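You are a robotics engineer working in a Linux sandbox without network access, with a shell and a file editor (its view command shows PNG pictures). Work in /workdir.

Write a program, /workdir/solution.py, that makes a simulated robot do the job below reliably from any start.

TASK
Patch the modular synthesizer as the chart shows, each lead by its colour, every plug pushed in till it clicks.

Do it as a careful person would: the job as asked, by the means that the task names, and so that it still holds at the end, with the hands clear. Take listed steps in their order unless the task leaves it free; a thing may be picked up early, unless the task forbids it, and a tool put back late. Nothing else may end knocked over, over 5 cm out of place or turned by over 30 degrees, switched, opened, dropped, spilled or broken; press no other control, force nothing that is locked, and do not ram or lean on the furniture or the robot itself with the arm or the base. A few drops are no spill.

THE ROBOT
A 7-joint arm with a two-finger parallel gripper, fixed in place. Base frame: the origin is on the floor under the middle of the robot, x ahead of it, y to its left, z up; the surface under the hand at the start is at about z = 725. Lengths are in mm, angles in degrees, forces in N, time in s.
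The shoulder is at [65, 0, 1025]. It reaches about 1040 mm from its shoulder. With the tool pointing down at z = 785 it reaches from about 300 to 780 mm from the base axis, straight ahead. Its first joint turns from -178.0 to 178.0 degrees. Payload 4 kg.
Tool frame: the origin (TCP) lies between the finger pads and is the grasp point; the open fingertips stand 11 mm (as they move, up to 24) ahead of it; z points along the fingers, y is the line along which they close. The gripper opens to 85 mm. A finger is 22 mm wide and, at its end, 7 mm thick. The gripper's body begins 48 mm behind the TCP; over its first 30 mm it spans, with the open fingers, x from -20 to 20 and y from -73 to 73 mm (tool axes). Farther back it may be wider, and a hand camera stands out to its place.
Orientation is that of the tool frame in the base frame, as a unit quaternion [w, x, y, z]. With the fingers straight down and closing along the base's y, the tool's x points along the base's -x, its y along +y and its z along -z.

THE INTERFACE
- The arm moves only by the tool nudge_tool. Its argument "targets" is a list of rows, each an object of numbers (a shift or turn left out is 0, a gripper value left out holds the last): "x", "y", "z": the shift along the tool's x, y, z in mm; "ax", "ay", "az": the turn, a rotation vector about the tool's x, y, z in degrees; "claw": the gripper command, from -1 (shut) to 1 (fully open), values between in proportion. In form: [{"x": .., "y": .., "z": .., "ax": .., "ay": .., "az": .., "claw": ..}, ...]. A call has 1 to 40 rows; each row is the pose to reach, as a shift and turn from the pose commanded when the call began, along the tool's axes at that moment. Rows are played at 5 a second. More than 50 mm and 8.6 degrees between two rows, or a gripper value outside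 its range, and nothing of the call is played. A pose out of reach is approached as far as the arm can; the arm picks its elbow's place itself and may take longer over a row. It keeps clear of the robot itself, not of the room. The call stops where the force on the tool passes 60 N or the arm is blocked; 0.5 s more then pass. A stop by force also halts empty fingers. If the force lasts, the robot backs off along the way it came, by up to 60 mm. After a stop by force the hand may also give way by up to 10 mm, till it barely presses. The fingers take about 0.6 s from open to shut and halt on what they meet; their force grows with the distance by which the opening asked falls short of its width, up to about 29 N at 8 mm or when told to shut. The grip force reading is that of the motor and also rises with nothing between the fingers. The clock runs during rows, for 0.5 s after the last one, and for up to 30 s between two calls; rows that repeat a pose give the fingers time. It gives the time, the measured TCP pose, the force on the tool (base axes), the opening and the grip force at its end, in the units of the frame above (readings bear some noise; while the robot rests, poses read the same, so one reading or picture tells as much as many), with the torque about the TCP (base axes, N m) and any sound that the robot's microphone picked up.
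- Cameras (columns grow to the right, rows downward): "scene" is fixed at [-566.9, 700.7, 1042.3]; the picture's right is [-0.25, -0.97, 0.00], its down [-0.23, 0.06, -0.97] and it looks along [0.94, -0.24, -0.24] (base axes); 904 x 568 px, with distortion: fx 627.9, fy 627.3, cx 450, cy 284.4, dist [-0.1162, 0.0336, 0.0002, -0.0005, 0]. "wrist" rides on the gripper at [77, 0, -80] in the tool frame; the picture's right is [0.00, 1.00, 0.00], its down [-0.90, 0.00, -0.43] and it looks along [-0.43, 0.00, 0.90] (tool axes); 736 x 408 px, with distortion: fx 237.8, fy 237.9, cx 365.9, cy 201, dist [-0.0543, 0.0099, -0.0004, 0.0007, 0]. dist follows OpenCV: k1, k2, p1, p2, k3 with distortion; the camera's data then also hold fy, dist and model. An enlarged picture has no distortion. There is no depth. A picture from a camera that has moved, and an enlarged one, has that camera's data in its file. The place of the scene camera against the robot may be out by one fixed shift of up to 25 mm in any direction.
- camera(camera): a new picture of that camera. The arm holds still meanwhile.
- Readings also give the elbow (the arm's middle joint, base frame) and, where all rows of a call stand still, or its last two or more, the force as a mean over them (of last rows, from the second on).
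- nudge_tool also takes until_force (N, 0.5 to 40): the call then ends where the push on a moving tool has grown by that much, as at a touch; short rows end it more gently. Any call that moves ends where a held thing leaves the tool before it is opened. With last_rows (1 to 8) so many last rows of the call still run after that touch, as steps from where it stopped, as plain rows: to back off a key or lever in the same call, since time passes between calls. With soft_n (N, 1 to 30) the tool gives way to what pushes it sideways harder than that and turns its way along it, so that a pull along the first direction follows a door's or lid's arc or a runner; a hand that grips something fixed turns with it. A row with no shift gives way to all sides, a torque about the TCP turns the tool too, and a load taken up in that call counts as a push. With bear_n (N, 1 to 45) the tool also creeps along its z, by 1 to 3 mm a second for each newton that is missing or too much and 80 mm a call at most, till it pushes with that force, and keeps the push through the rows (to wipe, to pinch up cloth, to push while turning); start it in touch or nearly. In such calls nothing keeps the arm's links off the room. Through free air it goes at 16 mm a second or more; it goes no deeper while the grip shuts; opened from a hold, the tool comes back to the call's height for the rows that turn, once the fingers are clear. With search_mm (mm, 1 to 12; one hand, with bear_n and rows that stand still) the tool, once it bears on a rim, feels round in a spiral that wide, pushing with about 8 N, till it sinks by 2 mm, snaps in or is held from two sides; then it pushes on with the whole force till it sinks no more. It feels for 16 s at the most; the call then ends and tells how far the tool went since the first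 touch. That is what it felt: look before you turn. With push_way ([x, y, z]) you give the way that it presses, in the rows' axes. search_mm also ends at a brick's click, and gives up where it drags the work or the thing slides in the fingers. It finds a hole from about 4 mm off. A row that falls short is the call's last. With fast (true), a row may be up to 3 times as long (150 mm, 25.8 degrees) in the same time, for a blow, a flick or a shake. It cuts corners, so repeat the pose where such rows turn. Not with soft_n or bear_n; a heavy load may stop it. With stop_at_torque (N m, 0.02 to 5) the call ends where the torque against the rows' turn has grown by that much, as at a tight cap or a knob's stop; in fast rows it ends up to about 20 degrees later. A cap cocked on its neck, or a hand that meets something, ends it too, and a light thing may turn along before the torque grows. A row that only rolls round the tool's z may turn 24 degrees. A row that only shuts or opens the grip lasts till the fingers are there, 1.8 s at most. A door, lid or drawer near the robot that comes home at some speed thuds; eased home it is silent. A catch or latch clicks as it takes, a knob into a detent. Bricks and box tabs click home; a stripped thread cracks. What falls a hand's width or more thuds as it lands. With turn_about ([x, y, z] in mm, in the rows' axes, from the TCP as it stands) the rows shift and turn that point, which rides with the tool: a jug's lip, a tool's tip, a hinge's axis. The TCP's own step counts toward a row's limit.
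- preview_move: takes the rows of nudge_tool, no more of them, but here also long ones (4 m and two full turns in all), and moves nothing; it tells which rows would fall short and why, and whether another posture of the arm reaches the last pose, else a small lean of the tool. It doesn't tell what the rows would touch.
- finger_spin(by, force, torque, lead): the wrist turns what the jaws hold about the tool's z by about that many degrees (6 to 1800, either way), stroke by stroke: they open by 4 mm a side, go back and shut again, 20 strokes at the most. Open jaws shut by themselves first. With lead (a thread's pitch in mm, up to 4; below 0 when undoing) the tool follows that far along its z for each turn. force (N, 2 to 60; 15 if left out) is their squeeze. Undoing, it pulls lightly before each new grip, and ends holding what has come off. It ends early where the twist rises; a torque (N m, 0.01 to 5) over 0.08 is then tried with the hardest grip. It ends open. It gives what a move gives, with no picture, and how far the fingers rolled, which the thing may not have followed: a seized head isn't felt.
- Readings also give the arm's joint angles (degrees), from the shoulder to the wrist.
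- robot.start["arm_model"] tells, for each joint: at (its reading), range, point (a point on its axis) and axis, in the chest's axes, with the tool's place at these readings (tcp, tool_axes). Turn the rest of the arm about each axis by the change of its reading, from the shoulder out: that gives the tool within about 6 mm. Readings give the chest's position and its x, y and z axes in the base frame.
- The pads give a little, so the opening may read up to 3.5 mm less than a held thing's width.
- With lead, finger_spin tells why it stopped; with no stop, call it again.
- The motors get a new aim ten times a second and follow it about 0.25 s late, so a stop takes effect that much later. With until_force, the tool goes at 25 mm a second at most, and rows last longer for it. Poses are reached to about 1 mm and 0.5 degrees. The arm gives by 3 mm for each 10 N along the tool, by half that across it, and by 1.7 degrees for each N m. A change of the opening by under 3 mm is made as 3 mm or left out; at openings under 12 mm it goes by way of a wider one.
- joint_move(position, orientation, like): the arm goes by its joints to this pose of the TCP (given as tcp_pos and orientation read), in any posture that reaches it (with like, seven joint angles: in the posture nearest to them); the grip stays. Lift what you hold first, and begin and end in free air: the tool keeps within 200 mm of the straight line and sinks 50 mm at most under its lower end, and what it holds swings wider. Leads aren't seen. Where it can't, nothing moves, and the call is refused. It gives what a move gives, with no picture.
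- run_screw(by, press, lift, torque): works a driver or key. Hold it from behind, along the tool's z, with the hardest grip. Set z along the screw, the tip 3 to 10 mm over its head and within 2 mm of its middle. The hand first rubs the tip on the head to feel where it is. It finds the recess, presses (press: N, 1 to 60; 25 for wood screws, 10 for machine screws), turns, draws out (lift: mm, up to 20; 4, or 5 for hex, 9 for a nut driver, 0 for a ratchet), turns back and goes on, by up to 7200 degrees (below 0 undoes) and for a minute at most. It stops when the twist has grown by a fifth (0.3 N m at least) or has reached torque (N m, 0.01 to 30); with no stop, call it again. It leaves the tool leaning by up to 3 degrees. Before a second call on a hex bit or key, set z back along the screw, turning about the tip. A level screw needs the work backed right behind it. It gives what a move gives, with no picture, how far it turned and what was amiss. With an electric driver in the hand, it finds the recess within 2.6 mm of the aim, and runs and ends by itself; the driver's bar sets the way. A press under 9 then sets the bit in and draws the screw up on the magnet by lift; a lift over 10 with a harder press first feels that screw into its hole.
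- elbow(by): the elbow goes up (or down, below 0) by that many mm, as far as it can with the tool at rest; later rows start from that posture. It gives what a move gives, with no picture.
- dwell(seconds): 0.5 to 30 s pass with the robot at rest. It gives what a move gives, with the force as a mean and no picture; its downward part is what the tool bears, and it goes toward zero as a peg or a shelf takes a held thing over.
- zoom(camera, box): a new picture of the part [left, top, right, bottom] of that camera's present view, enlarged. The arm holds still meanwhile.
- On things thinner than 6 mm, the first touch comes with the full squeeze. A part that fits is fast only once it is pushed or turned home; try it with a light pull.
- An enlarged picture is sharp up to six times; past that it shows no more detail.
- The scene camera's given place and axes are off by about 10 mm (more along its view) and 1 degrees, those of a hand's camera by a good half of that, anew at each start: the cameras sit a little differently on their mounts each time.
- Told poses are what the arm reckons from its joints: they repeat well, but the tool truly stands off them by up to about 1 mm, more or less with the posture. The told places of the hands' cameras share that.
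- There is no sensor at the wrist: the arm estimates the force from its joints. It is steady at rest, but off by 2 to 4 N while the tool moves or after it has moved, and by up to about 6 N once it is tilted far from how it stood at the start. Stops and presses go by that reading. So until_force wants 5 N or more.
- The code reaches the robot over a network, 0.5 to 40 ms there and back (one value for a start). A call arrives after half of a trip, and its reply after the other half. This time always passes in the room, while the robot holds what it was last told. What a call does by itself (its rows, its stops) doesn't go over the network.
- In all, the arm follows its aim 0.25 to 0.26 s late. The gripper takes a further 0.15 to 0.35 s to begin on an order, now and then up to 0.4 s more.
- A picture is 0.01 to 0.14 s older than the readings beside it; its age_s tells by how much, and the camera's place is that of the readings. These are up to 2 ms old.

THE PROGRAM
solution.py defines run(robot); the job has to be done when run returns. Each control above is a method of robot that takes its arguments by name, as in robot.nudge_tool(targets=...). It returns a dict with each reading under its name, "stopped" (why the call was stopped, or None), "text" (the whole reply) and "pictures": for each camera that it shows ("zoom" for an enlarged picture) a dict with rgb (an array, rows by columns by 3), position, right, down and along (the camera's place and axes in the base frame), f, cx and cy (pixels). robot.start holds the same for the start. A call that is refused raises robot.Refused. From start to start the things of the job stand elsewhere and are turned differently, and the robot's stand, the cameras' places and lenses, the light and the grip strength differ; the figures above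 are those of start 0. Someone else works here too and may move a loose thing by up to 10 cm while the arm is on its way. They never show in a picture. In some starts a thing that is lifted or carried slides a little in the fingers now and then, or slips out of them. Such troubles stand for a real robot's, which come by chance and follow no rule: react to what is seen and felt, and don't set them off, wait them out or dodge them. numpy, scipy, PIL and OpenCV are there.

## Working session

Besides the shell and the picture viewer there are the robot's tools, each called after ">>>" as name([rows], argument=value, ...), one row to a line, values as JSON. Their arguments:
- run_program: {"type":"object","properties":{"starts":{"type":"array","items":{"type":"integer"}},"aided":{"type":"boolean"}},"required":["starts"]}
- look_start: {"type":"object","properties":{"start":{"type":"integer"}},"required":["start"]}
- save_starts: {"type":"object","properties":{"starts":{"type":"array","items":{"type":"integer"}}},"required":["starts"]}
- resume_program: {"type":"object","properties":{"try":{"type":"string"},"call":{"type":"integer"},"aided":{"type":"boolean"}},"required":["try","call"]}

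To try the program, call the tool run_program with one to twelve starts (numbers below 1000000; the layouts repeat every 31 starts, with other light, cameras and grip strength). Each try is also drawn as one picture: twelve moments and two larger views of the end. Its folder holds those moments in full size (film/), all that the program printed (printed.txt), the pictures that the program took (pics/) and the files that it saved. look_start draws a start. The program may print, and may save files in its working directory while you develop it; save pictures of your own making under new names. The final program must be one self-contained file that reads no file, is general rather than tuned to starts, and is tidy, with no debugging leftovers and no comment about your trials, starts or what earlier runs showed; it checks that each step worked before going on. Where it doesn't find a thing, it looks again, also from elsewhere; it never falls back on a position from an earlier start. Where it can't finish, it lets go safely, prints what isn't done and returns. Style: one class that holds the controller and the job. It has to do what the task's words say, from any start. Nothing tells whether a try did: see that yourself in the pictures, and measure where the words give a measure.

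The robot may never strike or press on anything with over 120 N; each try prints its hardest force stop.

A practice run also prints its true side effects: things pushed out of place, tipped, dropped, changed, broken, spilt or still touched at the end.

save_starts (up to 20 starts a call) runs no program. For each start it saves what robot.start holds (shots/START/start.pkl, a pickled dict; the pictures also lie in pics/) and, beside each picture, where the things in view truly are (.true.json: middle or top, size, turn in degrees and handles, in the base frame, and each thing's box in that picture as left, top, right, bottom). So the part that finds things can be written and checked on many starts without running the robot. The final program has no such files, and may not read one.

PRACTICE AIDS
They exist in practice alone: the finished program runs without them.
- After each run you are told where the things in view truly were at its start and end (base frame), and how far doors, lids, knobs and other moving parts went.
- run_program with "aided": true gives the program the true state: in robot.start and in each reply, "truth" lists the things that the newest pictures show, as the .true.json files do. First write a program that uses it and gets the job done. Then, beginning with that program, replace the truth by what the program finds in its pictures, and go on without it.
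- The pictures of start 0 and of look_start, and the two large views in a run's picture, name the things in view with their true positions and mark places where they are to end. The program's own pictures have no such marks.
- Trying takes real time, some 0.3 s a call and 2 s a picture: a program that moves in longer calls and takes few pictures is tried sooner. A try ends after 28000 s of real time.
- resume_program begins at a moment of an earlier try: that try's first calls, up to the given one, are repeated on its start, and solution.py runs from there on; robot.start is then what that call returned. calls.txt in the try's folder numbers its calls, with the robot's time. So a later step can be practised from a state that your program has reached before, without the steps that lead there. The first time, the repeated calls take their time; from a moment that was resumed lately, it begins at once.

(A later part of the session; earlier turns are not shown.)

```bash
cd /workdir; sed -n 420,860p core.py
```

```text
    # ---- What stands in the hand's way

    def on_panel(self, local):
        return self.origin + np.asarray(local, float) @ panel_axes(self.yaw).T

    def on_table(self, local):
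        return self.origin - UP * PANEL_OVER_TABLE + np.asarray(local, float) @ level_axes(self.yaw).T

    def table_place(self, points):
        return (points - self.origin + UP * PANEL_OVER_TABLE) @ level_axes(self.yaw)

    def normal(self):
        return panel_axes(self.yaw)[:, 2]

    def support(self, points):
        """Distance from the table and the synthesizer's case."""
        u, v, w = np.moveaxis(self.table_place(points), -1, 0)
        over = (points - self.origin) @ self.normal() - 4 * (np.abs(u) > 148)
        return np.minimum(w, box_distance(np.stack([np.abs(u) - 162, np.maximum(-65 - v, v - 100), over], -1)))

    def chart_frame(self, chart):
        """The middle of the chart's foot and its axes, for its shift along u and v, its turn and its slope."""
        return self.on_table([chart[0], chart[1], 0]), level_axes(self.yaw + chart[2]) @ turn([chart[3], 0, 0])

    def chart_distance(self, points):
        foot, axes = self.chart_frame(self.chart)
        across, along, ahead = np.moveaxis((points - foot) @ axes, -1, 0)
        return box_distance(np.stack([np.abs(across) - CHART_SIZE[0], along - CHART_SIZE[1], ahead - 3], -1))

    def wall_distance(self, points):
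        """Distance from where the wall at the bench's right end may be."""
        u, v, _ = np.moveaxis(self.table_place(points), -1, 0)
        return 548 - u - 0.12 * np.abs(v)

    def clearance(self, points):
        """Distance from all that is hard: the supports, the knobs, the chart, and the ends of the bench."""
        u, v, w = np.moveaxis(self.table_place(points), -1, 0)
        across, along, over = np.moveaxis((points - self.origin) @ panel_axes(self.yaw), -1, 0)
        column = np.clip(np.round(across / 50 + 2.5), 0, 5) * 50 - 125
        knobs = box_distance(np.stack([np.hypot(across - column, along - KNOBS[0, 1]) - 10, over - 15], -1))
        return np.minimum.reduce([self.support(points), knobs, self.chart_distance(points), self.wall_distance(points),
                                  np.maximum(u + 430, w - 70)])

    def room(self, p, r, opening):
        """For each pose, how clear of hard things the hand is; parts far from the fingertips want a margin."""
        points = hand_points(opening)
        margin = np.clip(0.05 * (norm(points - [0, 0, 24]) - 30), 0, 12)
        room = (self.clearance(p[:, None] + points @ np.swapaxes(r, 1, 2)) - margin).min(1)
        if self.plugged:
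            plugs = self.on_panel([JACKS[j] + [0, 0, h] for j in self.plugged for h in (10, 20, 28)])
            room = np.minimum(room, self.gaps(p, r, opening, plugs).min(1) - 7)
        return room

    @staticmethod
    def gaps(p, r, opening, points):
        """Distances of points from the hand: [pose, point]."""
        local = ((points - p[:, None]) @ r).astype(np.float32)
        gaps = np.full(local.shape[:2], np.inf, np.float32)
        for low, high in hand_boxes(opening).astype(np.float32):
            gaps = np.minimum(gaps, box_distance(np.maximum(low - local, local - high)))
        return gaps

    def brushing(self, p, r, opening):
        """For each pose, a cost for pushing into the cables that rise from the plugs on the panel."""
        if not self.plugged:
            return np.zeros(len(p))
        heights = np.array([42., 56, 70, 85, 100])
        points = self.on_panel([JACKS[j] + [0, 0, h] for j in self.plugged for h in heights])
        weights = np.tile((42 / heights) ** 2, len(self.plugged))
        return np.clip(8 - self.gaps(p, r, opening, points), 0, 25) @ weights

    def over_cables(self, p, r, opening):
        """For each pose, how far the hand reaches down into the space where the plugged cables arch."""
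        if not self.plugged:
            return np.zeros(len(p))
        u, v, w = np.moveaxis(self.table_place(p[:, None] + hand_points(opening) @ np.swapaxes(r, 1, 2)), -1, 0)
        depth = np.minimum.reduce([210 - np.abs(u), v + 150, 150 - v, 170 - w])
        return np.maximum(depth, 0).max(1)

    # ---- Ways through the air

    def route(self, start, near, goal, posture, opening):
        """Poses that lead up from start, across and down to goal, turning as the joints would; None if none do."""
        (p0, r0), (p1, r1) = start, goal
        count = int(np.clip(max(np.abs(posture - near).max() / 22, norm(p1 - p0) / 70), 1, 8)) + 1
        t = np.linspace(0, 1, count + 1)
        r = self.tool_axes(near + t[:, None] * (posture - near))
        r = r @ turn((1 - t[:, None]) * rotvec(r[0].T @ r0) + t[:, None] * rotvec(r[-1].T @ r1))
        least = min(self.room(np.array([p0, p1]), np.array([r0, r1]), opening).min() - 1, 20)
        low, high = sorted((p0[2], p1[2]))
        levels = [low] + list(np.arange(low + 60, high - 20, 60)) + [high + rise for rise in (0, 50, 100, 160, 230)]
        inward = np.sin(np.pi * t)[:, None] * unit((self.shoulder - (p0 + p1) / 2) * [1, 1, 0])
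        best, lowest = None, np.inf
        for detour, level in ((detour, level) for detour in (0, 90, -90) for level in levels):
            if detour and best:
                break
            p = p0 + t[:, None] * (p1 - p0) + detour * inward
            p[:, 2] = np.maximum(p[:, 2], level)
            all_p, all_r = np.vstack([p, (p0 + p[0]) / 2, (p1 + p[-1]) / 2]), np.concatenate([r, [r0, r1]])
            if np.isinf(self.postures(p[1:], r[1:])[1].min(1)).any() or self.room(all_p, all_r, opening).min() < least:
                continue
            cost = self.over_cables(p, r, opening).mean() * norm(p1 - p0) / 100 + 0.05 * level
            if self.tether is not None:
                cost += 3 * max(norm(p - self.tether).max() - TETHER, 0)
            if cost < lowest:
                best, lowest = list(zip(p, r)) + [goal], cost
        return best and [pose for pose, before in zip(best, [start] + best)
                         if norm(pose[0] - before[0]) + norm(rotvec(before[1].T @ pose[1])) > 1e-3] or None

    def go_to_best(self, p, r, cost, tries=10):
        """Goes to the cheapest of these poses that the arm can get to."""
        for unwound in (False, True):
            self.raise_elbow()
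            q, travel = self.posture(p, r, self.joints())
            total = cost + travel + np.where(self.room(p, r, self.opening) > 15, 0, np.inf)
            for _ in range(tries):
                k = total.argmin()
                if np.isinf(total[k]):
                    break
                if self.off((p[k], r[k])) < 6:
                    return True
                path = self.route(self.aim, self.joints(), (p[k], r[k]), q[k], self.opening)
                if path and self.travel(path):
                    self.note('went', q[k], self.joints(), self.reading['t'])
                    return True
                total = total + 40 * (norm(q - q[k]) < 45)
                total[k] = np.inf
            if unwound or not self.unwind():
                break
        return False

    def unwind(self):
        """Brings the empty hand high up and the arm into an easy posture."""
        self.note('UNWIND', self.joints())
        self.shift(UP * np.clip(330 - self.table_place(self.aim[0])[2], 0, 250))
        heading = unit((self.origin - self.shoulder) * [1, 1, 0])
        for side in (1, -1):
            p = self.shoulder * [1, 1, 0] + 430 * heading + UP * (self.on_table([0, 0, 400])[2])
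            r = frame(-UP, side * np.cross(UP, heading))
            q, cost = self.postures(p[None], r[None])
            if self.jump(p, r, q[0, (cost[0] + np.abs(q[0, :, 4])).argmin()]):
                return True
        return False

    # ---- The cameras

    def make_view(self, picture, on_hand=True):
        view = {k: picture[k] for k in ('rgb', 'f', 'fy', 'cx', 'cy', 'dist') if k in picture}
        u, _, vt = np.linalg.svd(np.column_stack([picture['right'], picture['down'], picture['along']]))
        view.update(told=(np.array(picture['position'], float), u @ vt), pose=self.pose(), opening=self.opening)
        return self.corrected(view, self.mount_error * on_hand)

    @staticmethod
    def corrected(view, error):
        eye, axes = view['told']
        return dict(view, eye=eye + axes @ error[:3], axes=axes @ turn(error[3:]))

    def camera_at(self, p, r):
        told = p + r @ self.told_mount[0], r @ self.told_mount[1]
        return self.corrected(dict(self.lens, told=told), self.mount_error)

    def picture(self):
        return self.make_view(self.robot.camera(camera='wrist')['pictures']['wrist'])

    def close_up(self, point, half_width):
        camera = self.camera_at(*self.pose())
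        depth = max((point - camera['eye']) @ camera['axes'][:, 2], 30)
        half = self.size / 2 * np.clip(camera['f'] * half_width / depth / (self.size[0] / 2), 1 / 6, 0.9)
        middle = np.clip(project(camera, point), half, self.size - half)
        box = [int(round(v)) for v in np.r_[middle - half, middle + half]]
        return self.make_view(self.robot.zoom(camera='wrist', box=box)['pictures']['zoom'])

    def look_at(self, target, distance, liking=None, tilts=(0, 18, 34), above=14.):
        """Brings the hand camera to where it sees target, clear of the fingers.

        liking gives a cost for the directions from the target to the camera and for the tool's axes.
        """
        tilt, around, roll = np.radians([(t, a, s) for t in tilts for a in range(0, 360, 45 if t else 360)
                                         for s in range(0, 360, 30)]).T
        towards = np.column_stack([np.sin(tilt) * np.cos(around), np.sin(tilt) * np.sin(around), np.cos(tilt)])
        towards = towards @ level_axes(self.yaw).T
        sight = frame(-towards, np.column_stack([np.cos(roll), np.sin(roll), 0 * roll]) @ level_axes(self.yaw).T)
        r = sight @ turn([-np.radians(above), 0, 0]) @ self.told_mount[1].T
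        p = target + distance * towards - r @ self.told_mount[0]
        blocked = self.clearance(target + towards[:, None] * np.linspace(25, 200, 8)[:, None]).min(1) < 5
        cost = (0.2 * np.degrees(tilt) + 100 * blocked + 0.5 * self.over_cables(p, r, self.opening)
                + (liking(towards, r) if liking else 0))
        return self.go_to_best(p, r, cost)

    # ---- Finding the synthesizer

    def search_panel(self, view, heights):
        """The score, middle and heading with which the pattern of jacks and knobs best fits a picture."""
        grey = view['rgb'].astype(np.float32).mean(2)
        ground = cv2.morphologyEx(grey, cv2.MORPH_CLOSE, disc(17))
        dark = np.minimum(cv2.GaussianBlur((ground - grey) / (ground + 10), (0, 0), 1.3), 0.35)
        dull = (1 - cv2.GaussianBlur(grey, (0, 0), 1.3) / (ground + 1)
                + np.clip(0.5 - ground / np.percentile(grey, 98), 0, 1)).astype(np.float32)
        marks = np.vstack([list(JACKS.values()), KNOBS])
        blank = np.array([(50 * (c - 2), v, 0) for c in range(5) for v in (-40, 0, 40, 68)]
                         + [(-125, -40, 0)] * 3 + [(u, v, 0) for u in (-143, 143) for v in (0, 40)], float)
        points = np.vstack([marks, blank])
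        kinds = [(round(z, 1), i < len(marks)) for i, z in enumerate((points @ panel_axes(0).T)[:, 2])]
        cell, rim = 3., 60
        xs, ys = np.arange(-300, 1000, cell), np.arange(-950, 950, cell)
        best = (-1,)
        for height in heights:
            planes = {}
            for z, marked in set(kinds):
                grid = sheet(UP * (height + z), np.eye(3)[0], np.eye(3)[1], xs, ys)
                planes[z, marked] = (sample(dark, view, grid) / len(marks) if marked
                                     else -sample(dull, view, grid, 0.1) / len(blank))
            for yaw in np.radians(np.arange(-90, 91, 2.)):
                shifts = np.round((points @ panel_axes(yaw).T)[:, :2] / cell).astype(int)
                score = np.zeros((len(ys) - 2 * rim, len(xs) - 2 * rim), np.float32)
                for (i, j), kind in zip(shifts, kinds):
                    score += planes[kind][rim + j:len(ys) - rim + j, rim + i:len(xs) - rim + i]
                j, i = np.unravel_index(score.argmax(), score.shape)
                if score[j, i] > best[0]:
                    best = score[j, i], np.array([xs[i + rim], ys[j + rim], height]), yaw
        return best

    def find_rings(self, view, reach, jacks=JACKS, least=0.6):
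        """Where the printed rings round the jacks lie in the picture: {jack: (column, row)}."""
        cell = 0.25
        ticks = np.arange(-8, 8.01, cell)
        radius = np.hypot(*np.meshgrid(ticks, ticks))
        pattern = cv2.GaussianBlur(((radius < 4.3) | (radius > 6.5)).astype(np.float32), (0, 0), 1.2)
        mask = ((radius > 4.7) & (radius < 7.9)).astype(np.float32)
        grey = np.log(view['rgb'].astype(np.float32).mean(2) + 12)
        ticks = np.arange(-8 - reach, 8.01 + reach, cell)
        u, v, _ = panel_axes(self.yaw).T
        found = {}
        for jack in jacks:
            middle = self.on_panel(JACKS[jack])
            patch = sample(grey, view, sheet(middle, u, v, ticks, ticks), -1)
            if np.mean(patch < 0) > 0.3:
                continue
            match = np.nan_to_num(cv2.matchTemplate(patch, pattern, cv2.TM_CCOEFF_NORMED, mask=mask), posinf=0)
            j, i = np.unravel_index(match.argmax(), match.shape)
            if match[j, i] < least or not (0 < i < len(match) - 1 and 0 < j < len(match) - 1):
                continue
            offset = [k + 0.5 * (a - c) / (a - 2 * b + c - 1e-9) for k, (a, b, c)
                      in ((i, match[j, i - 1:i + 2]), (j, match[j - 1:j + 2, i]))]
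            du, dv = np.array(offset) * cell - reach
            found[jack] = du * u + dv * v
        typical = np.median(list(found.values()), 0) if found else 0
        return {jack: project(view, self.on_panel(JACKS[jack]) + offset)
                for jack, offset in found.items() if norm(offset - typical) < 9}

    def fit_panel(self, sightings):
        """Fits the panel's place and the hand camera's mount to the rings seen from several poses."""
        def residuals(x):
            out = [(x[2:3] - TABLE_HEIGHT - PANEL_OVER_TABLE) / 2, x[4:7] / [6, 6, 12], x[7:10] / 0.012]
            for k, (view, rings) in enumerate(sightings):
                slack = x[10 + 6 * k:16 + 6 * k]
                points = x[:3] + np.array([JACKS[j] for j in rings]) @ panel_axes(x[3]).T
                seen = project(self.corrected(view, x[4:10] + slack), points)
                out += [(seen - np.array(list(rings.values()))).ravel() / 0.3, slack[:3] / 0.5, slack[3:] / 0.002]
            return np.concatenate(out)

        x = np.r_[self.origin, self.yaw, self.mount_error, np.zeros(6 * len(sightings))]
        scale = np.r_[1, 1, 1, 0.005, [1, 1, 1, 0.005, 0.005, 0.005] * (len(sightings) + 1)]
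        x = least_squares(residuals, x, x_scale=scale).x
        fit = least_squares(residuals, x, x_scale=scale, loss='soft_l1', f_scale=2)
        self.origin, self.yaw, self.mount_error = fit.x[:3], fit.x[3], fit.x[4:10]
        self.note('panel', len(sightings[-1][1]), np.median(np.abs(fit.fun)), self.origin, np.degrees(self.yaw), self.mount_error[:3], self.joints())
        return np.median(np.abs(fit.fun))

    def calibrate(self):
        """Measures the panel's place and the hand camera's mount: from several sides, with the hand turned both ways."""
        sightings, hands, error = [], [], np.inf
        axes = level_axes(self.yaw)
        first = np.sign(self.aim[1][:, 0] @ axes[:, 0])
        for count, (u, v, side, distance) in enumerate(SIGHTINGS, 1):
            self.look_at(self.origin, distance, lambda t, r: between(t, axes @ [u * first, v, 1])
                         + 0.7 * between(r[..., 0], axes @ [side * first, 0.1, 0]))
            view = self.close_up(self.origin, 170)
            rings = self.find_rings(view, 19)
            if len(rings) >= 5:
                sightings.append((view, rings))
                hands.append(self.aim[1][:, 0])
                error = self.fit_panel(sightings)
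            if count >= 5 and len(sightings) >= 4 and between(hands[0], hands).max() > 100 and error < 1:
                return True
            if count >= 3 and not sightings:
                break
        return len(sightings) >= 4 and error < 1

    def find_synthesizer(self):
        """Seeks the panel in the scene camera's picture or, failing that, from high above; then measures it."""
        height = TABLE_HEIGHT + PANEL_OVER_TABLE
        view = self.make_view(self.robot.camera(camera='scene')['pictures']['scene'], False)
        for distance in (300, 420, 360):
            _, self.origin, self.yaw = self.search_panel(view, height + np.arange(-30, 31, 10.))
            self.origin[2], self.mount_error = height, np.zeros(6)
            self.look_at(self.origin, distance)
            _, self.origin, self.yaw = self.search_panel(self.picture(), height + np.arange(-10, 21, 10.))
            if self.calibrate():
                return True
            self.unwind()
            view = self.picture()
        return False

    # ---- Reading the chart

    def chart_spots(self, view):
        """Where the chart's drawn jacks lie in the picture, or None."""
        foot, axes = self.chart_frame(self.chart)
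        grid = sheet(foot, axes[:, 0], axes[:, 1], np.arange(-340., 340), np.arange(10., 260))
        flat = cv2.GaussianBlur(np.log(sample(view['rgb'], view, grid).astype(np.float32) + 10), (0, 0), 0.6)
        edges = ((cv2.Sobel(flat, -1, 1, 0) + 1j * cv2.Sobel(flat, -1, 0, 1)) ** 2).sum(2)
        edges = cv2.GaussianBlur(np.dstack([edges.real, edges.imag]).astype(np.float32), (0, 0), 0.8)
        edges /= norm(edges)[..., None] + 0.1
        x, y = np.meshgrid(np.arange(-10, 11), np.arange(-10, 11))
        ring = np.exp(-((np.hypot(x, y) - 7.2) / 1.8) ** 2 + 2j * np.arctan2(y, x))
        round_ = cv2.filter2D(edges[..., 0], -1, ring.real) + cv2.filter2D(edges[..., 1], -1, ring.imag)
        j, i = np.nonzero((round_ == cv2.dilate(round_, disc(21))) & (round_ > 0.25 * np.abs(ring).sum()))
        order = np.argsort(-round_[j, i])[:30]
        found, places = (i + 1j * j)[order], grid[j, i][order]
        spots = CHART_SPOTS[:, 0] + 1j * CHART_SPOTS[:, 1]
        guesses = [a + (b - a) / 110 * (spots - spot) for a in found for b in found for spot in spots
                   if abs((b - a) / 110 - 1) < 0.3]
        if not guesses:
            return None
        misses = np.abs(np.array(guesses)[..., None] - found)
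        misses = misses[np.minimum(misses.min(2), 14).sum(1).argmin()]
        seen, matched = project(view, places[misses.argmin(1)]), misses.min(1) < 14

        def drawn(chart):
            foot, axes = self.chart_frame(chart)
            return project(view, foot + CHART_SPOTS @ axes.T)

        chart = least_squares(lambda chart: (drawn(chart) - seen)[matched].ravel(), self.chart,
                              x_scale=[1, 1, 0.005, 0.005], loss='soft_l1').x
        spots = drawn(chart)
        apart = norm(spots[:, None] - project(view, places)).min(1) / norm(spots[0] - spots[1])
        self.note('chart', chart[:2], np.degrees(chart[2:]), np.sort(apart)[-4:])
        if apart.max() > 0.12:
            return None
        self.chart = chart
        return spots

    def chart_leads(self, view):
        """{colour: its two jacks} as the chart shows in this picture, or None if it can't be made out."""
        if self.chart_spots(view) is None:
            return None
        foot, axes = self.chart_frame(self.chart)
        circle = np.array([(np.cos(a), np.sin(a), 0) for a in np.arange(12) * np.pi / 6])
        leads = {}
        for jack, spot in zip(JACKS, CHART_SPOTS):
            middle, inner, paper = (sample(view['rgb'], view, foot + (spot + radius * circle) @ axes.T) + 1.
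                                    for radius in (1, 3, 13))
            rgb = np.median(np.vstack([middle, inner]), 0) / np.median(paper, 0)
            hue, saturation, _ = cv2.cvtColor(np.float32([[rgb]]), cv2.COLOR_RGB2HSV)[0, 0]
            if saturation > 0.3:
                colour = min(HUES, key=lambda c: abs((hue - HUES[c][0] + 180) % 360 - 180))
                leads.setdefault(colour, []).append(jack)
            elif middle.mean() > 0.97 * np.median(paper, 0).mean():
                leads.setdefault('white', []).append(jack)
        self.note('chart leads', leads)
        return leads if leads and all(len(jacks) == 2 for jacks in leads.values()) else None

    def read_chart(self):
        """Reads the chart from several places, till two readings agree."""
        readings = []
        for u, v, distance in ((0, -.7, 370), (-.3, -.6, 400), (.3, -.6, 400), (0, -.4, 340), (0, -1, 300), (0, -.3, 430)):
            foot, axes = self.chart_frame(self.chart)
            middle = foot + axes @ CHART_SPOTS.mean(0)
            towards = level_axes(self.yaw) @ [u, v, 1]
            self.look_at(middle, distance, lambda t, r: between(t, towards), tilts=(18, 34, 45), above=17)
            view = self.close_up(middle, 330)
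            self.show('chart', view)
            leads = self.chart_leads(view)
            if leads and leads in readings:
                self.patch = leads
                return True
            readings.append(leads)
        self.patch = max(filter(None, readings), key=len, default={})
        return bool(self.patch)

    # ---- Plugs in pictures

    @staticmethod
    def balanced(rgb):
        """The picture without its colour cast."""
        some = rgb[::6, ::6].reshape(-1, 3) + 1.
        some = some[(some.mean(1) > 50) & (some.max(1) < 252)]
        chroma, white = some / some.mean(1, keepdims=True), np.array([1.05, 1, 0.95])
        for tolerance in (0.25, 0.12, 0.06):
            grey = np.abs(chroma / white - 1).max(1, initial=0) < tolerance
            if grey.sum() > 50:
                white = np.median(chroma[grey], 0)
        return cv2.GaussianBlur((rgb / white / 255).astype(np.float32), (0, 0), 0.6)

    def tint(self, view, colour):
        """How much each pixel looks like a lead of this colour, from 0 to 1."""
        if 'hsv' not in view:
            rgb = self.balanced(view['rgb'])
            view['hsv'], view['light'] = cv2.cvtColor(rgb, cv2.COLOR_RGB2HSV), np.log(rgb.mean(2) + 0.05)
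        if colour not in view:
            hue, saturation, value = np.moveaxis(view['hsv'], 2, 0)
            if colour == 'white':
                distance = max(self.table_place(view['eye'])[2], 100)
                shrink = min(1, distance / view['f'] / 0.8)
                small = cv2.resize(view['light'], None, fx=shrink, fy=shrink, interpolation=cv2.INTER_AREA)
                size = int(34 * view['f'] * shrink / distance) | 1
                ground = cv2.medianBlur(np.uint8(np.clip(small * 75 + 230, 0, 255)), size) / 75 - 230 / 75
                ground = np.maximum(ground, cv2.morphologyEx(small, cv2.MORPH_OPEN, disc(size // 2 | 1)))
                rise = view['light'] - cv2.resize(ground, view['light'].shape[::-1])
                like = np.clip((rise - 0.04) / 0.1, 0, 1) * np.clip((0.24 - saturation) / 0.08, 0, 1)
            else:
                middle, width = HUES[colour]
                apart = np.abs((hue - middle + 180) % 360 - 180)
                chroma = saturation * value
                like = (np.clip((saturation - 0.17) / 0.2, 0, 1) * np.clip((1.15 - apart / width) / 0.3, 0, 1)
                        * np.clip((chroma - 0.025) / 0.03, 0, 1))
                like = np.minimum(like, np.clip(2 * chroma / (cv2.dilate(chroma * like, disc(7)) + 1e-3) - 0.5, 0, 1))
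            view[colour] = like.astype(np.float32)
        return view[colour]

    @staticmethod
    def outline(middles, ways, eye):
        """Points on the edges of plugs seen from eye, their outward normals, and the part that each lies on."""
        ray = unit(middles - eye)
        side = unit(np.cross(ways, ray))
        ahead, across = np.cross(ray, side), np.cross(ways, side)
        cos, sin = np.sum(ways * ray, 1)[:, None], np.sum(ways * ahead, 1)[:, None]
        t, r, part = np.array([(t, s * r, part) for t, r, part in FLANKS for s in (1, -1)]).T
        points = [t[:, None] * ways[:, None] + r[:, None] * side[:, None]]
        normals, parts = [np.sign(r)[:, None] * side[:, None]], [part]
        for rims, angles, part in CURVES:
            a, b = np.cos(np.radians(angles)), np.sin(np.radians(angles))
            flat = np.maximum(np.hypot(b, a * cos), 1e-6)
            outermost = np.argmax((a * sin)[..., None] * rims[:, 0] + flat[..., None] * rims[:, 1], -1)
            t, r = np.moveaxis(rims[outermost], -1, 0)
            points.append(t[..., None] * ways[:, None] + (r * b / flat)[..., None] * side[:, None]
                          + (r * a * np.sum(across * ahead, 1)[:, None] / flat)[..., None] * across[:, None])
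            normals.append(a[:, None] * ahead[:, None] + b[:, None] * side[:, None])
            parts.append(np.full(len(angles), part))
```

```bash
cd /workdir; sed -n 860,1330p core.py
```

```text
            parts.append(np.full(len(angles), part))
        for t, r, angles in STEPS:
            a, b = np.cos(np.radians(angles))[:, None], np.sin(np.radians(angles))[:, None]
            points.append(t * ways[:, None] + r * (b * side[:, None] + a * across[:, None]))
            normals.append(unit(a * ahead[:, None] + b * (cos * side)[:, None]))
            parts.append(np.full(len(angles), INNER))
        return middles[:, None] + np.concatenate(points, 1), np.concatenate(normals, 1), np.concatenate(parts)

    def edge_match(self, view, middles, ways, gap):
        """For each point of the plugs' outlines, how clear an edge runs along there, up to 1."""
        if ('edges', gap) not in view:
            width = max(0.8, 0.6 * gap * view['f'] / norm(middles.mean(0) - view['eye']))
            rgb = cv2.GaussianBlur(view['rgb'].astype(np.float32), (0, 0), width)
            slope = (cv2.Sobel(rgb, -1, 1, 0) + 1j * cv2.Sobel(rgb, -1, 0, 1)) * 0.3 * width
            field = (slope ** 2).mean(2) / (rgb.mean(2) + 25) ** 2
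            field /= np.abs(field) + 0.12 ** 2
            view['edges', gap] = np.dstack([field.real, field.imag]).astype(np.float32)
        points, normals, parts = self.outline(middles, ways, view['eye'])
        out = (project(view, points + 0.5 * normals) - project(view, points)) @ [1, 1j] + 1e-9
        return ((sample(view['edges', gap], view, points) @ [1, 1j]) * np.abs(out) ** 2 / out ** 2).real, parts

    def colour_match(self, view, colour, middles, ways, gap):
        """How well the colour fills the plugs' outlines and ends at them."""
        if (colour, gap) not in view:
            scale = view['f'] / norm(middles.mean(0) - view['eye'])
            view[colour, gap] = cv2.GaussianBlur(self.tint(view, colour), (0, 0), max(0.5, 0.7 * gap * scale))
        points, normals, parts = self.outline(middles, ways, view['eye'])
        body = np.isin(parts, (SIDE, FRONT, REAR))
        points, normals = points[:, body], normals[:, body]
        step = sample(view[colour, gap], view, points - gap * normals) - sample(view[colour, gap], view, points + gap * normals)
        inner = middles[:, None] + np.array([7, 2, -3, -8, -16, -21])[:, None] * ways[:, None]
        return 0.8 * step.mean(1) / 0.85 + 0.2 * sample(view[colour, gap], view, inner).mean(1)

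    def plug_match(self, view, colour, middles, ways, gap):
        """How well plugs at these places show in a picture; gap is the width over which edges are judged."""
        edges, parts = self.edge_match(view, middles, ways, gap)
        shape = edges @ PART_WEIGHTS[parts.astype(int)] / PART_WEIGHTS[parts.astype(int)].sum()
        if colour is None:
            return shape
        share = 0.3 if colour == 'white' else 0.55
        return (1 - share) * shape + share * self.colour_match(view, colour, middles, ways, gap)

    def trace_plug(self, view, middle, way, shifts, tilts, reaches=(1.2, 0.8, 0.5, 0.5)):
        """Draws a plug's outline onto the nearest edges; the rows of shifts and tilts are the doubts in its place.

        Gives the middle, the way, and the share of the outline that then lies on edges.
        """
        if 'smooth' not in view:
            view['smooth'] = cv2.GaussianBlur(view['rgb'].astype(np.float32), (0, 0), 1.)
        moves = np.zeros((len(shifts) + len(tilts), 2, 3))
        moves[:len(shifts), 0], moves[len(shifts):, 1] = shifts, tilts
        x = np.zeros(len(moves))
        pixel = norm(middle - view['eye']) / view['f']
        for reach in reaches:
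            places = np.tensordot(x + np.vstack([0 * x, 0.02 * np.eye(len(x))]), moves, 1) + [middle, way]
            points, normals, parts = self.outline(places[:, 0], unit(places[:, 1]), view['eye'])
            ticks = np.arange(-reach - 1.5 * pixel, reach + 1.6 * pixel, pixel / 2)
            along = np.cross(normals[0], unit(middle - view['eye']))
            grid = (points[0][:, None, None] + ticks[:, None, None] * normals[0][:, None, None]
                    + np.array([-0.3, 0, 0.3])[:, None] * along[:, None, None])
            profile = sample(view['smooth'], view, grid).mean(2)
            slope = norm(profile[:, 2:] - profile[:, :-2]) / (profile.mean((1, 2))[:, None] + 25)
            peak = (slope[:, 1:-1] >= slope[:, 2:]) & (slope[:, 1:-1] >= slope[:, :-2])
            k = np.argmax(peak * np.sqrt(slope[:, 1:-1]) * np.exp(-0.5 * (ticks[2:-2] / reach) ** 2), 1)
            a, b, c = (slope[np.arange(len(k)), k + i] for i in range(3))
            offset = ticks[k + 2] + pixel / 4 * np.clip((a - c) / (a - 2 * b + c - 1e-9), -1, 1)
            clear = peak.any(1) * b ** 2 / (b ** 2 + 0.035 ** 2)
            pixels = project(view, points)
            out = (project(view, points[0] + 0.1 * normals[0]) - pixels[0]) * 10
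            jacobian = np.sum((pixels[1:] - pixels[0]) * out, -1).T / 0.02 / np.sum(out * out, -1)[:, None]
            doubt = np.where(parts == INNER, 0.5, 0.05 + 0.4 * pixel + 0.12 * (reach - 0.5))
            step = 0 * x
            for _ in range(5):
                weight = clear / (doubt ** 2 + (offset - jacobian @ step) ** 2) / 2
                step = np.linalg.solve((jacobian.T * weight) @ jacobian + np.eye(len(x)), jacobian.T @ (weight * offset) - x)
            x += step
        on_edge = clear * np.exp(-0.5 * ((offset - jacobian @ step) / (1.5 * doubt)) ** 2)
        middle, way = np.tensordot(x, moves, 1) + [middle, way]
        return middle, unit(way), np.average(on_edge, weights=PART_WEIGHTS[parts.astype(int)])

    def unrest(self, middles, ways):
        """A cost for plugs that would be sunk into their support, and a slight one for those that float."""
        ends = self.support(middles[:, None] + np.array([-11, 10])[:, None] * ways[:, None]) - 6
        return 0.03 * np.maximum(-ends - 0.5, 0).sum(1) + 0.02 * np.tanh(np.abs(ends) / 4).sum(1)

    def fit_plug(self, views, colour, middle, way, shifts, tilts):
        """Moves a loose plug to where it fits the pictures; the rows of shifts and tilts span the search."""
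        random = np.random.default_rng(0)
        mean, spread = np.zeros(5), np.eye(5)

        def place(x):
            return middle + x[..., :3] @ shifts, unit(way + x[..., 3:] @ tilts)

        for gap in (2., 1.2, 0.7):
            spread = spread + np.eye(5) * (0.12 * gap) ** 2
            for _ in range(3):
                x = np.vstack([mean, random.multivariate_normal(mean, spread, 220)])
                score = np.mean([self.plug_match(v, colour, *place(x), gap) for v in views], 0)
                order = np.argsort(self.unrest(*place(x)) - score)[:22]
                weights = np.linspace(1, 0.1, len(order))
                moved = x[order] - mean
                spread = 0.25 * spread + 0.75 * (moved.T * weights) @ moved / weights.sum()
                mean = weights @ x[order] / weights.sum()
        return place(mean)

    def search_plug(self, views, colour, middles):
        """The loose plug that best fits the pictures, sought in every direction from these places."""
        k = np.arange(260) + 0.5
        z, around = np.r_[1 - k / 130, np.zeros(40)], np.r_[k * 2.39996, np.arange(40) * np.pi / 20]
        ways = np.column_stack([np.sqrt(1 - z * z) * np.cos(around), np.sqrt(1 - z * z) * np.sin(around), z])
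        places = (middles[:, None, None] + np.array([-5, 0, 5])[:, None, None] * ways).reshape(-1, 3)
        ways = np.tile(ways, (3 * len(middles), 1))
        score = np.mean([self.plug_match(v, colour, places, ways, 2.) for v in views], 0) - self.unrest(places, ways)
        fits = []
        for _ in range(2):
            k = score.argmax()
            score[ways @ ways[k] > 0.5] = -np.inf
            fits.append(self.refit_plug(views, colour, places[k], ways[k], 2.))
        return max(fits, key=lambda fit: fit[2].mean() - self.unrest(fit[0][None], fit[1][None])[0])

    def refit_plug(self, views, colour, middle, way, spread):
        """Middle and way of a loose plug near the given ones, and how well it shows in each picture."""
        sight = frame(middle - views[0]['eye'], views[0]['axes'][:, 0]).T
        tilts = frame(way, np.roll(way, 1) + 0.3)[:, :2].T
        middle, way = self.fit_plug(views, colour, middle, way, spread * sight * [[1], [1], [2]], 0.08 * spread * tilts)
        tilts = frame(way, np.roll(way, 1) + 0.3)[:, :2].T
        depth, tilt = (0.8, 0.03) if len(views) > 1 else (3, 0.06)
        fits = [self.trace_plug(v, middle, way, sight * [[1], [1], [depth]], tilt * tilts) for v in views]
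        match = [np.sqrt(share * max(self.plug_match(v, colour, m[None], w[None], 0.7)[0], 0))
                 for v, (m, w, share) in zip(views, fits)]
        return fits[0][0], fits[0][1], np.array(match)

    def hand_mask(self, view):
        """1 where the picture isn't covered by the fingers."""
        p, r = view['pose']
        mask = np.ones(view['rgb'].shape[:2], np.uint8)
        for low, high in hand_boxes(view['opening'])[:7] + [[-2], [2]]:
            corners = np.stack(np.meshgrid(*zip(low, high)), -1).reshape(-1, 3)
            pixels = np.clip(project(view, p + corners @ r.T), -5000, 5000).astype(np.int32)
            cv2.fillConvexPoly(mask, cv2.convexHull(pixels), 0)
        return mask

    def thick_places(self, view, colour):
        """Where the colour is as thick as a plug: (likeness, place if resting, place by its size), likeliest first."""
        thick = cv2.distanceTransform(np.uint8(self.tint(view, colour) > 0.5) * self.hand_mask(view), cv2.DIST_L2, 5)
        thick = cv2.GaussianBlur(thick, (0, 0), 0.4 + view['f'] / 600)
        scale = view['f'] / max(self.table_place(view['eye'])[2], 80)
        j, i = np.nonzero((thick == cv2.dilate(thick, disc(int(8 * scale) | 1))) & (thick > 1.5))
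        if not len(i):
            return []
        order = np.argsort(-thick[j, i])[:400]
        sight, size = rays(view, np.column_stack([i, j])[order]), thick[j, i][order] / view['f']
        depth = np.full(len(sight), 40.)
        for _ in range(25):
            points = view['eye'] + depth[:, None] * sight
            depth += (np.minimum(self.support(points), self.chart_distance(points) + 4) - 6) / norm(sight)
        u, v, w = self.table_place(points).T
        likely = (size * depth > 3.3) & (size * depth < 12) & (np.abs(u) < 440) & (np.abs(v) < 330)
        likely &= self.chart_distance(points) > 3
        for jack in (jack for jack, c in self.plugged.items() if c == colour):
            likely &= norm(np.cross(self.on_panel(JACKS[jack] + 12 * UP) - view['eye'], unit(sight))) > 12
        tilt, around = (a.ravel() for a in np.meshgrid([0, -0.7, 0.7], np.arange(24) * np.pi / 12))
        ways = np.tile(np.column_stack([np.cos(tilt) * np.cos(around), np.cos(tilt) * np.sin(around), np.sin(tilt)]), (3, 1))
        slides = np.repeat([-5, 0, 5], len(tilt))[:, None] * ways
        doubt = 0.1 * (v < -230) + 0.1 * ((np.abs(np.abs(u) - 158) < 12) & (np.abs(v - 18) < 88) & (w > 12))
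        places = []
        for k in np.nonzero(likely)[0][:80]:
            match = self.plug_match(view, colour, points[k] + slides, ways, 2.)
            places.append((match.max() - doubt[k], points[k] + slides[match.argmax()],
                           view['eye'] + sight[k] * min(depth[k], 6 / size[k])))
        places.sort(key=lambda place: -place[0])
        return [a for k, a in enumerate(places) if a[0] > 0.28 and all(norm(a[1] - b[1]) > 18 for b in places[:k])]

    def laid_flat(self, view, colour, middle, way):
        """The plug as it would lie flat on the table along the same lines of sight, and how well that fits."""
        ends = np.array([middle + 15 * way, middle - 15 * way]) - view['eye']
        ends = view['eye'] + ends * (self.on_table([0, 0, 6]) - view['eye'])[2] / ends[:, 2:]
        middle, way = ends.mean(0), unit(ends[0] - ends[1])
        side = np.cross(UP, way)
        middle, way, share = self.trace_plug(view, middle, way, [1.5 * way, side, 0.5 * UP], [0.04 * side])
        return middle, way, np.sqrt(share * max(self.plug_match(view, colour, middle[None], way[None], 0.7)[0], 0))

    def examine(self, colour, point, reach=22.):
        """Looks closely at a place; gives the loose plug of this colour that shows there, or None."""
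        view = self.close_up(point, 53 + reach)
        sight = unit(point - view['eye'])
        places = [place for place in self.thick_places(view, colour) if norm(np.cross(place[1] - view['eye'], sight)) < reach]
        for _, resting, by_size in places[:2] or [(0, point, point - 12 * sight)]:
            middle, way, (match,) = self.search_plug([view], colour, np.array([resting, by_size]))
            lying = self.laid_flat(view, colour, middle, way)
            flat = lying[2] > max(match - 0.03, 0.68) and self.support(lying[0]) > 4
            if flat:
                middle, way, match = lying
            self.show('examine_' + colour, view, [(match, middle, way)])
            if match > (0.5 if places else 0.58) and not self.in_a_jack(middle, way):
                return dict(colour=colour, middle=middle, way=way, match=match, flat=flat, views=[view])
        return None

    def in_a_jack(self, middle, way):
        """Whether a plug seen at this place is one of those that stand in the panel."""
        return way @ self.normal() < -0.7 and any(norm(self.on_panel(JACKS[jack] + 15 * UP) - middle) < 14
                                                  for jack in self.plugged)

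    def survey(self):
        """Takes a wide picture and notes where loose plugs seem to be."""
        self.overview = self.picture()
        for colour in self.patch:
            new = [place[:2] for place in self.thick_places(self.overview, colour)]
            old = [(0.9 * like, place) for like, place in self.loose.get(colour, [])
                   if all(norm(place - other) > 25 for _, other in new)]
            self.loose[colour] = sorted(new + old, key=lambda hint: -hint[0])[:4]

    def plugs_in_sight(self, colour):
        self.survey()
        places = self.thick_places(self.overview, colour)[:6]
        self.show('survey_' + colour, self.overview, marks=[place[1] for place in places])
        found = []
        for _, resting, _ in places:
            if len(found) + list(self.plugged.values()).count(colour) < 2:
                plug = self.examine(colour, resting)
                if plug and all(norm(plug['middle'] - other['middle']) > 11 for other in found):
                    found.append(plug)
        self.note('in sight', colour, [p[0] for p in places], [(p['match'], p['flat'], self.table_place(p['middle']), p['way'] @ level_axes(self.yaw)) for p in found])
        return found

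    def cross_sights(self, plug, view):
        """Fits a plug to its last picture and to this one, whatever its distance in the former."""
        first = plug['views'][0]
        along = plug['middle'] + np.arange(-24, 61, 3.)[:, None] * unit(first['eye'] - plug['middle'])
        thick = cv2.distanceTransform(np.uint8(self.tint(view, plug['colour']) > 0.5), cv2.DIST_L2, 5)
< truncated lines 231-241 >
..., view)
        self.note('confirm', match, self.table_place(middle), way @ level_axes(self.yaw))
        self.show('confirm_' + plug['colour'], view, [(match[0], middle, way)])
        if match.min() < 0.45 or self.in_a_jack(middle, way):
            return False
        plug.update(middle=middle, way=way, match=match.min(), views=[view, plug['views'][0]])
        return True

    def look_again(self, plug):
        """Places a plug anew by a picture from where the hand is; tells whether it still shows."""
        colour, view = plug['colour'], self.close_up(plug['middle'], 60)
        views = [view] + plug['views'][:2]
        middle, way, match = self.refit_plug(views, colour, plug['middle'], plug['way'], 1.)
        if match.min() < 0.58:
            middle, way, match = max((middle, way, match), self.cross_sights(plug, view), key=lambda fit: fit[2].min())
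        lying = self.laid_flat(view, colour, middle, way)
        if norm(lying[0] - middle) < 2 and between(lying[1], way) < 5:
            middle, way = lying[:2]
        self.note('hover', match, lying[2], self.table_place(middle), way @ level_axes(self.yaw), self.joints())
        self.show('hover_' + colour, view, [(match[0], middle, way)])
        moved = self.examine(colour, plug['middle'], 40.) if match.min() < 0.5 else None
        if moved and moved['match'] > match[0]:
            self.note('moved', moved['match'], self.table_place(moved['middle']), moved['way'] @ level_axes(self.yaw))
            plug.update(moved)
            return True
        plug.update(middle=middle, way=way, views=views)
        return match[0] > 0.45

    def has_moved(self, plug):
        """Whether a plug between the open fingers clearly isn't where it was; if so, it is placed anew."""
        colour, view = plug['colour'], self.close_up(plug['middle'], 55)
        kept = self.refit_plug([view], colour, plug['middle'], plug['way'], 0.3)
        middle, way, match = self.refit_plug([view], colour, plug['middle'], plug['way'], 3.) if kept[2][0] < 0.6 else kept
        self.note('straddling', kept[2], match, (middle - plug['middle']) @ self.aim[1], between(way, plug['way']))
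        self.show('straddle_' + colour, view, [(match[0], middle, way)])
        if match[0] < max(kept[2][0] + 0.08, 0.55):
            return False
        shift, swing = (middle - plug['middle']) @ self.aim[1], (way - plug['way']) @ self.aim[1]
        moved = norm(shift * [1, 0.6, 1]) > 3 or norm(swing * [1, 0.6, 1]) > 0.21
        plug.update(middle=middle, way=way, views=[view])
        return moved

    def trace_cable(self, views, colour, start, way, length):
        """Points along a cable from start on, 8 mm apart, and how clearly two of the pictures show each of them."""
        ridges = []
        for view in views:
            tint, scale = self.tint(view, colour), view['f'] / norm(start - view['eye'])
            ridge = cv2.GaussianBlur(tint, (0, 0), 1.3 * scale) - 0.5 * cv2.GaussianBlur(tint, (0, 0), 5 * scale)
            ridges.append(np.where(self.hand_mask(view), ridge, 0.2).astype(np.float32))
        bend, around = np.radians([(0, 0)] + [(b, a) for b in (9, 20, 32) for a in range(0, 360, 30)]).T
        bends = np.column_stack([np.sin(bend) * np.cos(around), np.sin(bend) * np.sin(around), np.cos(bend)])
        paths = start + np.mgrid[-2:3:2, -2:3:2, -2:3:2].reshape(3, -1).T[:, None]
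        ways, score = np.tile(way, (len(paths), 1)), np.zeros(len(paths))
        for _ in range(int(length / 8)):
            onward = bends @ np.swapaxes(frame(ways, np.roll(ways, 1, -1) + 0.3), 1, 2)
            steps = paths[:, -1, None, None] + np.array([4, 8])[:, None] * onward[:, :, None]
            seen = np.array([sample(ridge, view, steps, 0.2).mean(2)
                             * np.minimum(norm(np.cross(onward, unit(steps[:, :, 0] - view['eye']))) / 0.6, 1)
                             for ridge, view in zip(ridges, views)])
            total = (score[:, None] + seen.sum(0) + 2 * seen.min(0) - 2 * bend ** 2
                     - 0.3 * np.maximum(1 - self.support(steps[:, :, 1]), 0)).ravel()
            order = np.argsort(-total)[:3000]
            ends = steps[:, :, 1].reshape(-1, 3)[order]
            best = np.sort(np.unique(np.round(ends / 2), axis=0, return_index=True)[1])[:250]
            paths = np.concatenate([paths[order[best] // len(bends)], ends[best, None]], 1)
            ways, score = onward.reshape(-1, 3)[order[best]], total[order[best]]
        return paths[0], np.sort([sample(ridge, view, paths[0]) for ridge, view in zip(ridges, views)], 0)[-2]

    def find_plugs(self, colour):
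        """Yields lists of the loose plugs of a colour, as seen from one place after another."""
        hints = [place for like, place in self.loose.get(colour, [])[:2] if like > 0.4]
        if len(hints) == 2 and norm(hints[0] - hints[1]) < 150:
            hints = [np.mean(hints, 0)]
        stations = [self.on_table([u, v, 20]) for u, v in ((0, -110), (-230, 0), (230, 0), (-190, -160), (190, -160),
                                                           (0, 30), (-250, 130), (250, 130))]
        last = hints[0] if hints else self.origin
        for place in hints + sorted(stations, key=lambda station: norm(station - last)):
            if self.look_at(place, 310):
                yield self.plugs_in_sight(colour)

    def clutter(self, view, points, colours):
        """Whether a picture shows a lead of one of these colours at each point."""
        on_table = self.support(points) > self.table_place(points)[..., 2] - 1
        return np.any([(sample(self.tint(view, c), view, points) > 0.9) & (on_table | (c != 'white')) for c in colours], 0)

    def covered(self, plug):
        """How far other leads lie over a plug or where the fingertips would come down beside it, from 0 to 1."""
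        way, side = plug['way'], unit(np.cross(plug['way'], UP + 1e-3))
        others = [c for c in self.patch if c != plug['colour']]
        beside = sheet(plug['middle'] - 3 * UP, way, side, np.arange(-13., 3), np.r_[-17:-9, 10:18])
        over = sheet(plug['middle'] + 4 * UP, way, side, np.arange(-20., 13), np.arange(-3., 4))
        return min(1, 4 * sum(self.clutter(plug['views'][0], grid, colours).mean()
                              for grid, colours in ((beside, self.patch), (over, others))))

    # ---- Choosing how to hold a plug

    @staticmethod
    def in_hand(angle):
        """Middle and way of a plug in the tool's axes, when the fingers meet it at this angle from behind.

        The fingertips' lower corner stands 5 mm beyond the plug's axis, so just clear of a table.
        """
        sin, cos = np.sin(np.radians(angle)), np.cos(np.radians(angle))
        way = np.array([sin, 0, cos])
        side = 1 if angle <= 90 else -1
        return [-11 * side, 0, 24] + 5 * np.array([cos, 0, -sin]) + (11.5 * side - 5 * cos / sin) * way, way

    @staticmethod
    def holding(held, middle, axes):
        """The tool's poses that put a held plug at middle, with its way as the z and the hand's y as the y of axes."""
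        r = axes @ frame(held[1], np.cross([0, 1., 0], held[1])).T
        return middle - r @ held[0], r

    def grasps(self, plug, angles):
        """Tool poses that take the plug, the poses from which they are approached, and the holds."""
        way, middle = plug['way'], plug['middle']
        roll = np.radians(np.r_[np.arange(0, 360, 15.), -18, -12, -8, -4, 4, 8, 12, 18])
        level = frame(way, UP + 1e-3)
        tops = np.vstack([np.cos(roll)[:, None] * level[:, 0] + np.sin(roll)[:, None] * level[:, 1], self.normal()])
        out = []
        for angle in angles:
            held = self.in_hand(abs(angle))
            p, r = self.holding(held, middle, frame(way, tops))
            if angle < 0:
                r = r * [-1, -1, 1]
                held = held[0] * [-1, 1, 1], held[1] * [-1, 1, 1]
            room = self.room(p, r, OPEN)
            backs = unit(frame(way, tops)[..., 0] - r[..., 2])
            for k in np.nonzero(room > -4.4)[0]:
                grasp = p[k] + frame(way, tops[k])[:, 0] * np.clip(0.8 - room[k], 0, 3.4)
                cost = 10 * max(0.5 - room[k], 0) + 0.1 * between(tops[k], UP)
                out.append(dict(p=grasp, r=r[k], hover=grasp + 55 * backs[k], held=held, cost=cost, angle=angle))
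        if not out:
            return []
        p, hover, r = (np.array([g[key] for g in out]) for key in ('p', 'hover', 'r'))
        q, reach = self.posture(p, r, self.joints())
        free = np.minimum(self.room(p, r, OPEN), self.room(hover, r, OPEN)) > -1.2
        reach += self.brushing(p, r, OPEN) + 0.3 * self.postures(hover, r)[1].min(1)
        for g, q, reach, free in zip(out, q, reach, free):
            g.update(q=q, cost=g['cost'] + reach if free else np.inf)
        return sorted((g for g in out if np.isfinite(g['cost'])), key=lambda g: g['cost'])

    def seatings(self, jack, held, r_now, near):
        """The ways of setting a held plug into a jack, the cheapest first."""
        n, axes = self.normal(), panel_axes(self.yaw)
        lean = np.radians(np.arange(0, 360, 10.))
        tops = np.cos(lean)[:, None] * axes[:, 0] + np.sin(lean)[:, None] * axes[:, 1]
        p, r = self.holding(held, self.on_panel(JACKS[jack]) + (TIP - SEATED) * n, frame(-n, tops))
        q, cost = self.posture(p, r, near)
        way = r_now @ held[1]
        untwisted = turn(unit(np.cross(way, -n)) * np.radians(between(way, -n))) @ r_now
        twist = between(r[..., 1], untwisted[:, 1])
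        tip = self.on_panel(JACKS[jack]) + 10 * n
        sight = unit(p + r @ self.told_mount[0] + (10 + SEATED) * n - tip)[:, None]
        hidden = 5 * np.maximum(6 - self.clearance(tip + sight * np.arange(15, 130, 6)[:, None]).min(1), 0)
        for other in self.plugged:
            mast = self.on_panel(JACKS[other] + np.arange(5, 60, 6)[:, None] * UP) - tip
            aside = norm(mast - sight * np.maximum(np.sum(mast * sight, -1, keepdims=True), 0)).min(1)
            hidden += 3 * np.maximum(12 - aside, 0)
        cost += (0.2 * twist + hidden + self.brushing(p, r, OPEN) + 0.3 * self.postures(p + 100 * n, r)[1].min(1)
                 + np.where(self.room(p, r, OPEN) > 0, 0, np.inf))
        return [dict(jack=jack, p=p[k], r=r[k], q=q[k], cost=cost[k], lean=np.degrees(lean[k]), twist=twist[k])
                for k in np.argsort(cost) if np.isfinite(cost[k])]

    def way_to_jack(self, start, near, seating):
        above = seating['p'] + 95 * self.normal(), seating['r']
        return self.route(start, near, above, seating['q'], HOLDING)

    def direct_plans(self, plug, jacks, near=None):
        """(cost, grasp, seating) for the grasps from which a plug can go straight into one of the jacks.

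        With near, only those in which the fingers close about along that line.
        """
        grasps = [(g['cost'] + STEEPNESS[g['angle']] + self.tried_before(plug, g), g) for g in self.grasps(plug, STEEPNESS)
                  if near is None or between(g['r'][:, 1], near) < 35]
        plans = []
        for cost, grasp in sorted(grasps, key=lambda pair: pair[0])[:5]:
            for jack in jacks:
                far = 0.1 * norm(self.on_panel(JACKS[jack]) - plug['middle'])
                plans += [(cost + far + seating['cost'], grasp, seating)
                          for seating in self.seatings(jack, grasp['held'], grasp['r'], grasp['q'])[:7:3]]
        return sorted(plans, key=lambda plan: plan[0])[:12]

    def indirect_plans(self, plug, near=None):
        """(cost, grasp, None) for the grasps from which a plug has to be laid down and gripped anew."""
        plans = [(120 + g['cost'] + 0.2 * abs(abs(g['angle']) - 75) + 30 * (g['angle'] < 0) + self.tried_before(plug, g), g, None)
                 for g in self.grasps(plug, FROM_ABOVE) if near is None or between(g['r'][:, 1], near) < 35]
        return sorted(plans, key=lambda plan: plan[0])[:8]

    def tried_before(self, plug, grasp):
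        """A cost for earlier grasps of this plug that came to nothing, the more so for those like this one."""
        return sum(20 + 45 * (norm(rotvec(r.T @ grasp['r'])) < 0.45)
                   for middle, r in self.tried if norm(middle - plug['middle']) < 25)

    def goes_on(self, colour, grasp, seating, q):
        """Whether the arm could get on from a grasp, made with these joint angles, to a seating or else to the table."""
        lifted = grasp['p'] + 50 * UP, grasp['r']
        if seating:
            onward = self.way_to_jack(lifted, q, seating)
            return self.can_follow(q, lifted, onward and onward + [(seating['p'], seating['r'])]) is not None
        return self.way_to_table(colour, grasp['held'], lifted, q) is not None

    def resting_places(self, colour, held, start, near):
        """Tool poses and postures that lay a held plug on the table where it is easy to take again, the best first."""
        middle, way = start[0] + start[1] @ held[0], start[1] @ held[1]
        u, v, heading = (a.ravel() for a in np.meshgrid(np.arange(-320, 321, 32.), np.arange(-150, 120, 25.),
                                                        np.arange(24) * np.pi / 12))
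        middles = self.on_table(np.column_stack([u, v, 0 * u + 7]))
        ways = np.column_stack([np.cos(heading), np.sin(heading), 0 * u])
        cost = 0.15 * norm(middles - middle) + 0.2 * between(ways, way)
        for before, _ in self.tried:
            cost += 0.5 * np.maximum(50 - norm(middles - before), 0)
        for jack in (jack for jack, c in self.plugged.items() if c == colour):
            cost += np.maximum(norm(middles - 60 * ways - self.on_panel(JACKS[jack] + 50 * UP)) - 210, 0)
        body = middles[:, None] + np.array([-45, -30, -15, 0, 15, 30])[:, None] * ways[:, None]
        cost[self.clearance(body + 20 * UP).min(1) < 24] = np.inf
        cost += np.maximum(-160 - self.table_place(body)[..., 1].min(1), 0) + 2.5 * len(self.plugged) * (np.abs(u) < 190)
        if self.tether is None:
            cost += 0.6 * np.maximum(-190 - self.table_place(middles - 140 * ways)[:, 1], 0)
        best = np.argsort(cost)[:900]
        middles, ways, cost = middles[best], ways[best], cost[best]
        beside = (middles[:, None, None] + np.arange(-20, 21, 4)[:, None] * ways[:, None, None]
                  + np.arange(-20, 21, 4)[:, None, None] * np.cross(ways, UP)[:, None, None])
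        others = [c for c in self.patch if c != colour]
        cost += 200 * self.clutter(self.overview, beside - 4 * UP, others).mean((1, 2))
        for swung in (-0.3, 0.3):
            p, r = self.holding(self.in_hand(33), middles, frame(ways @ about_z(swung), UP))
            cost += 0.4 * self.postures(p, r)[1].min(1) + 10 * np.maximum(0.5 - self.room(p, r, OPEN), 0)
        p, r = self.holding(held, middles, frame(ways, np.sign(held[1][0]) * UP))
        p[:, 2] += np.clip(1 - self.room(p, r, OPEN), 0, 12)
        q, reach = self.posture(p, r, near)
```

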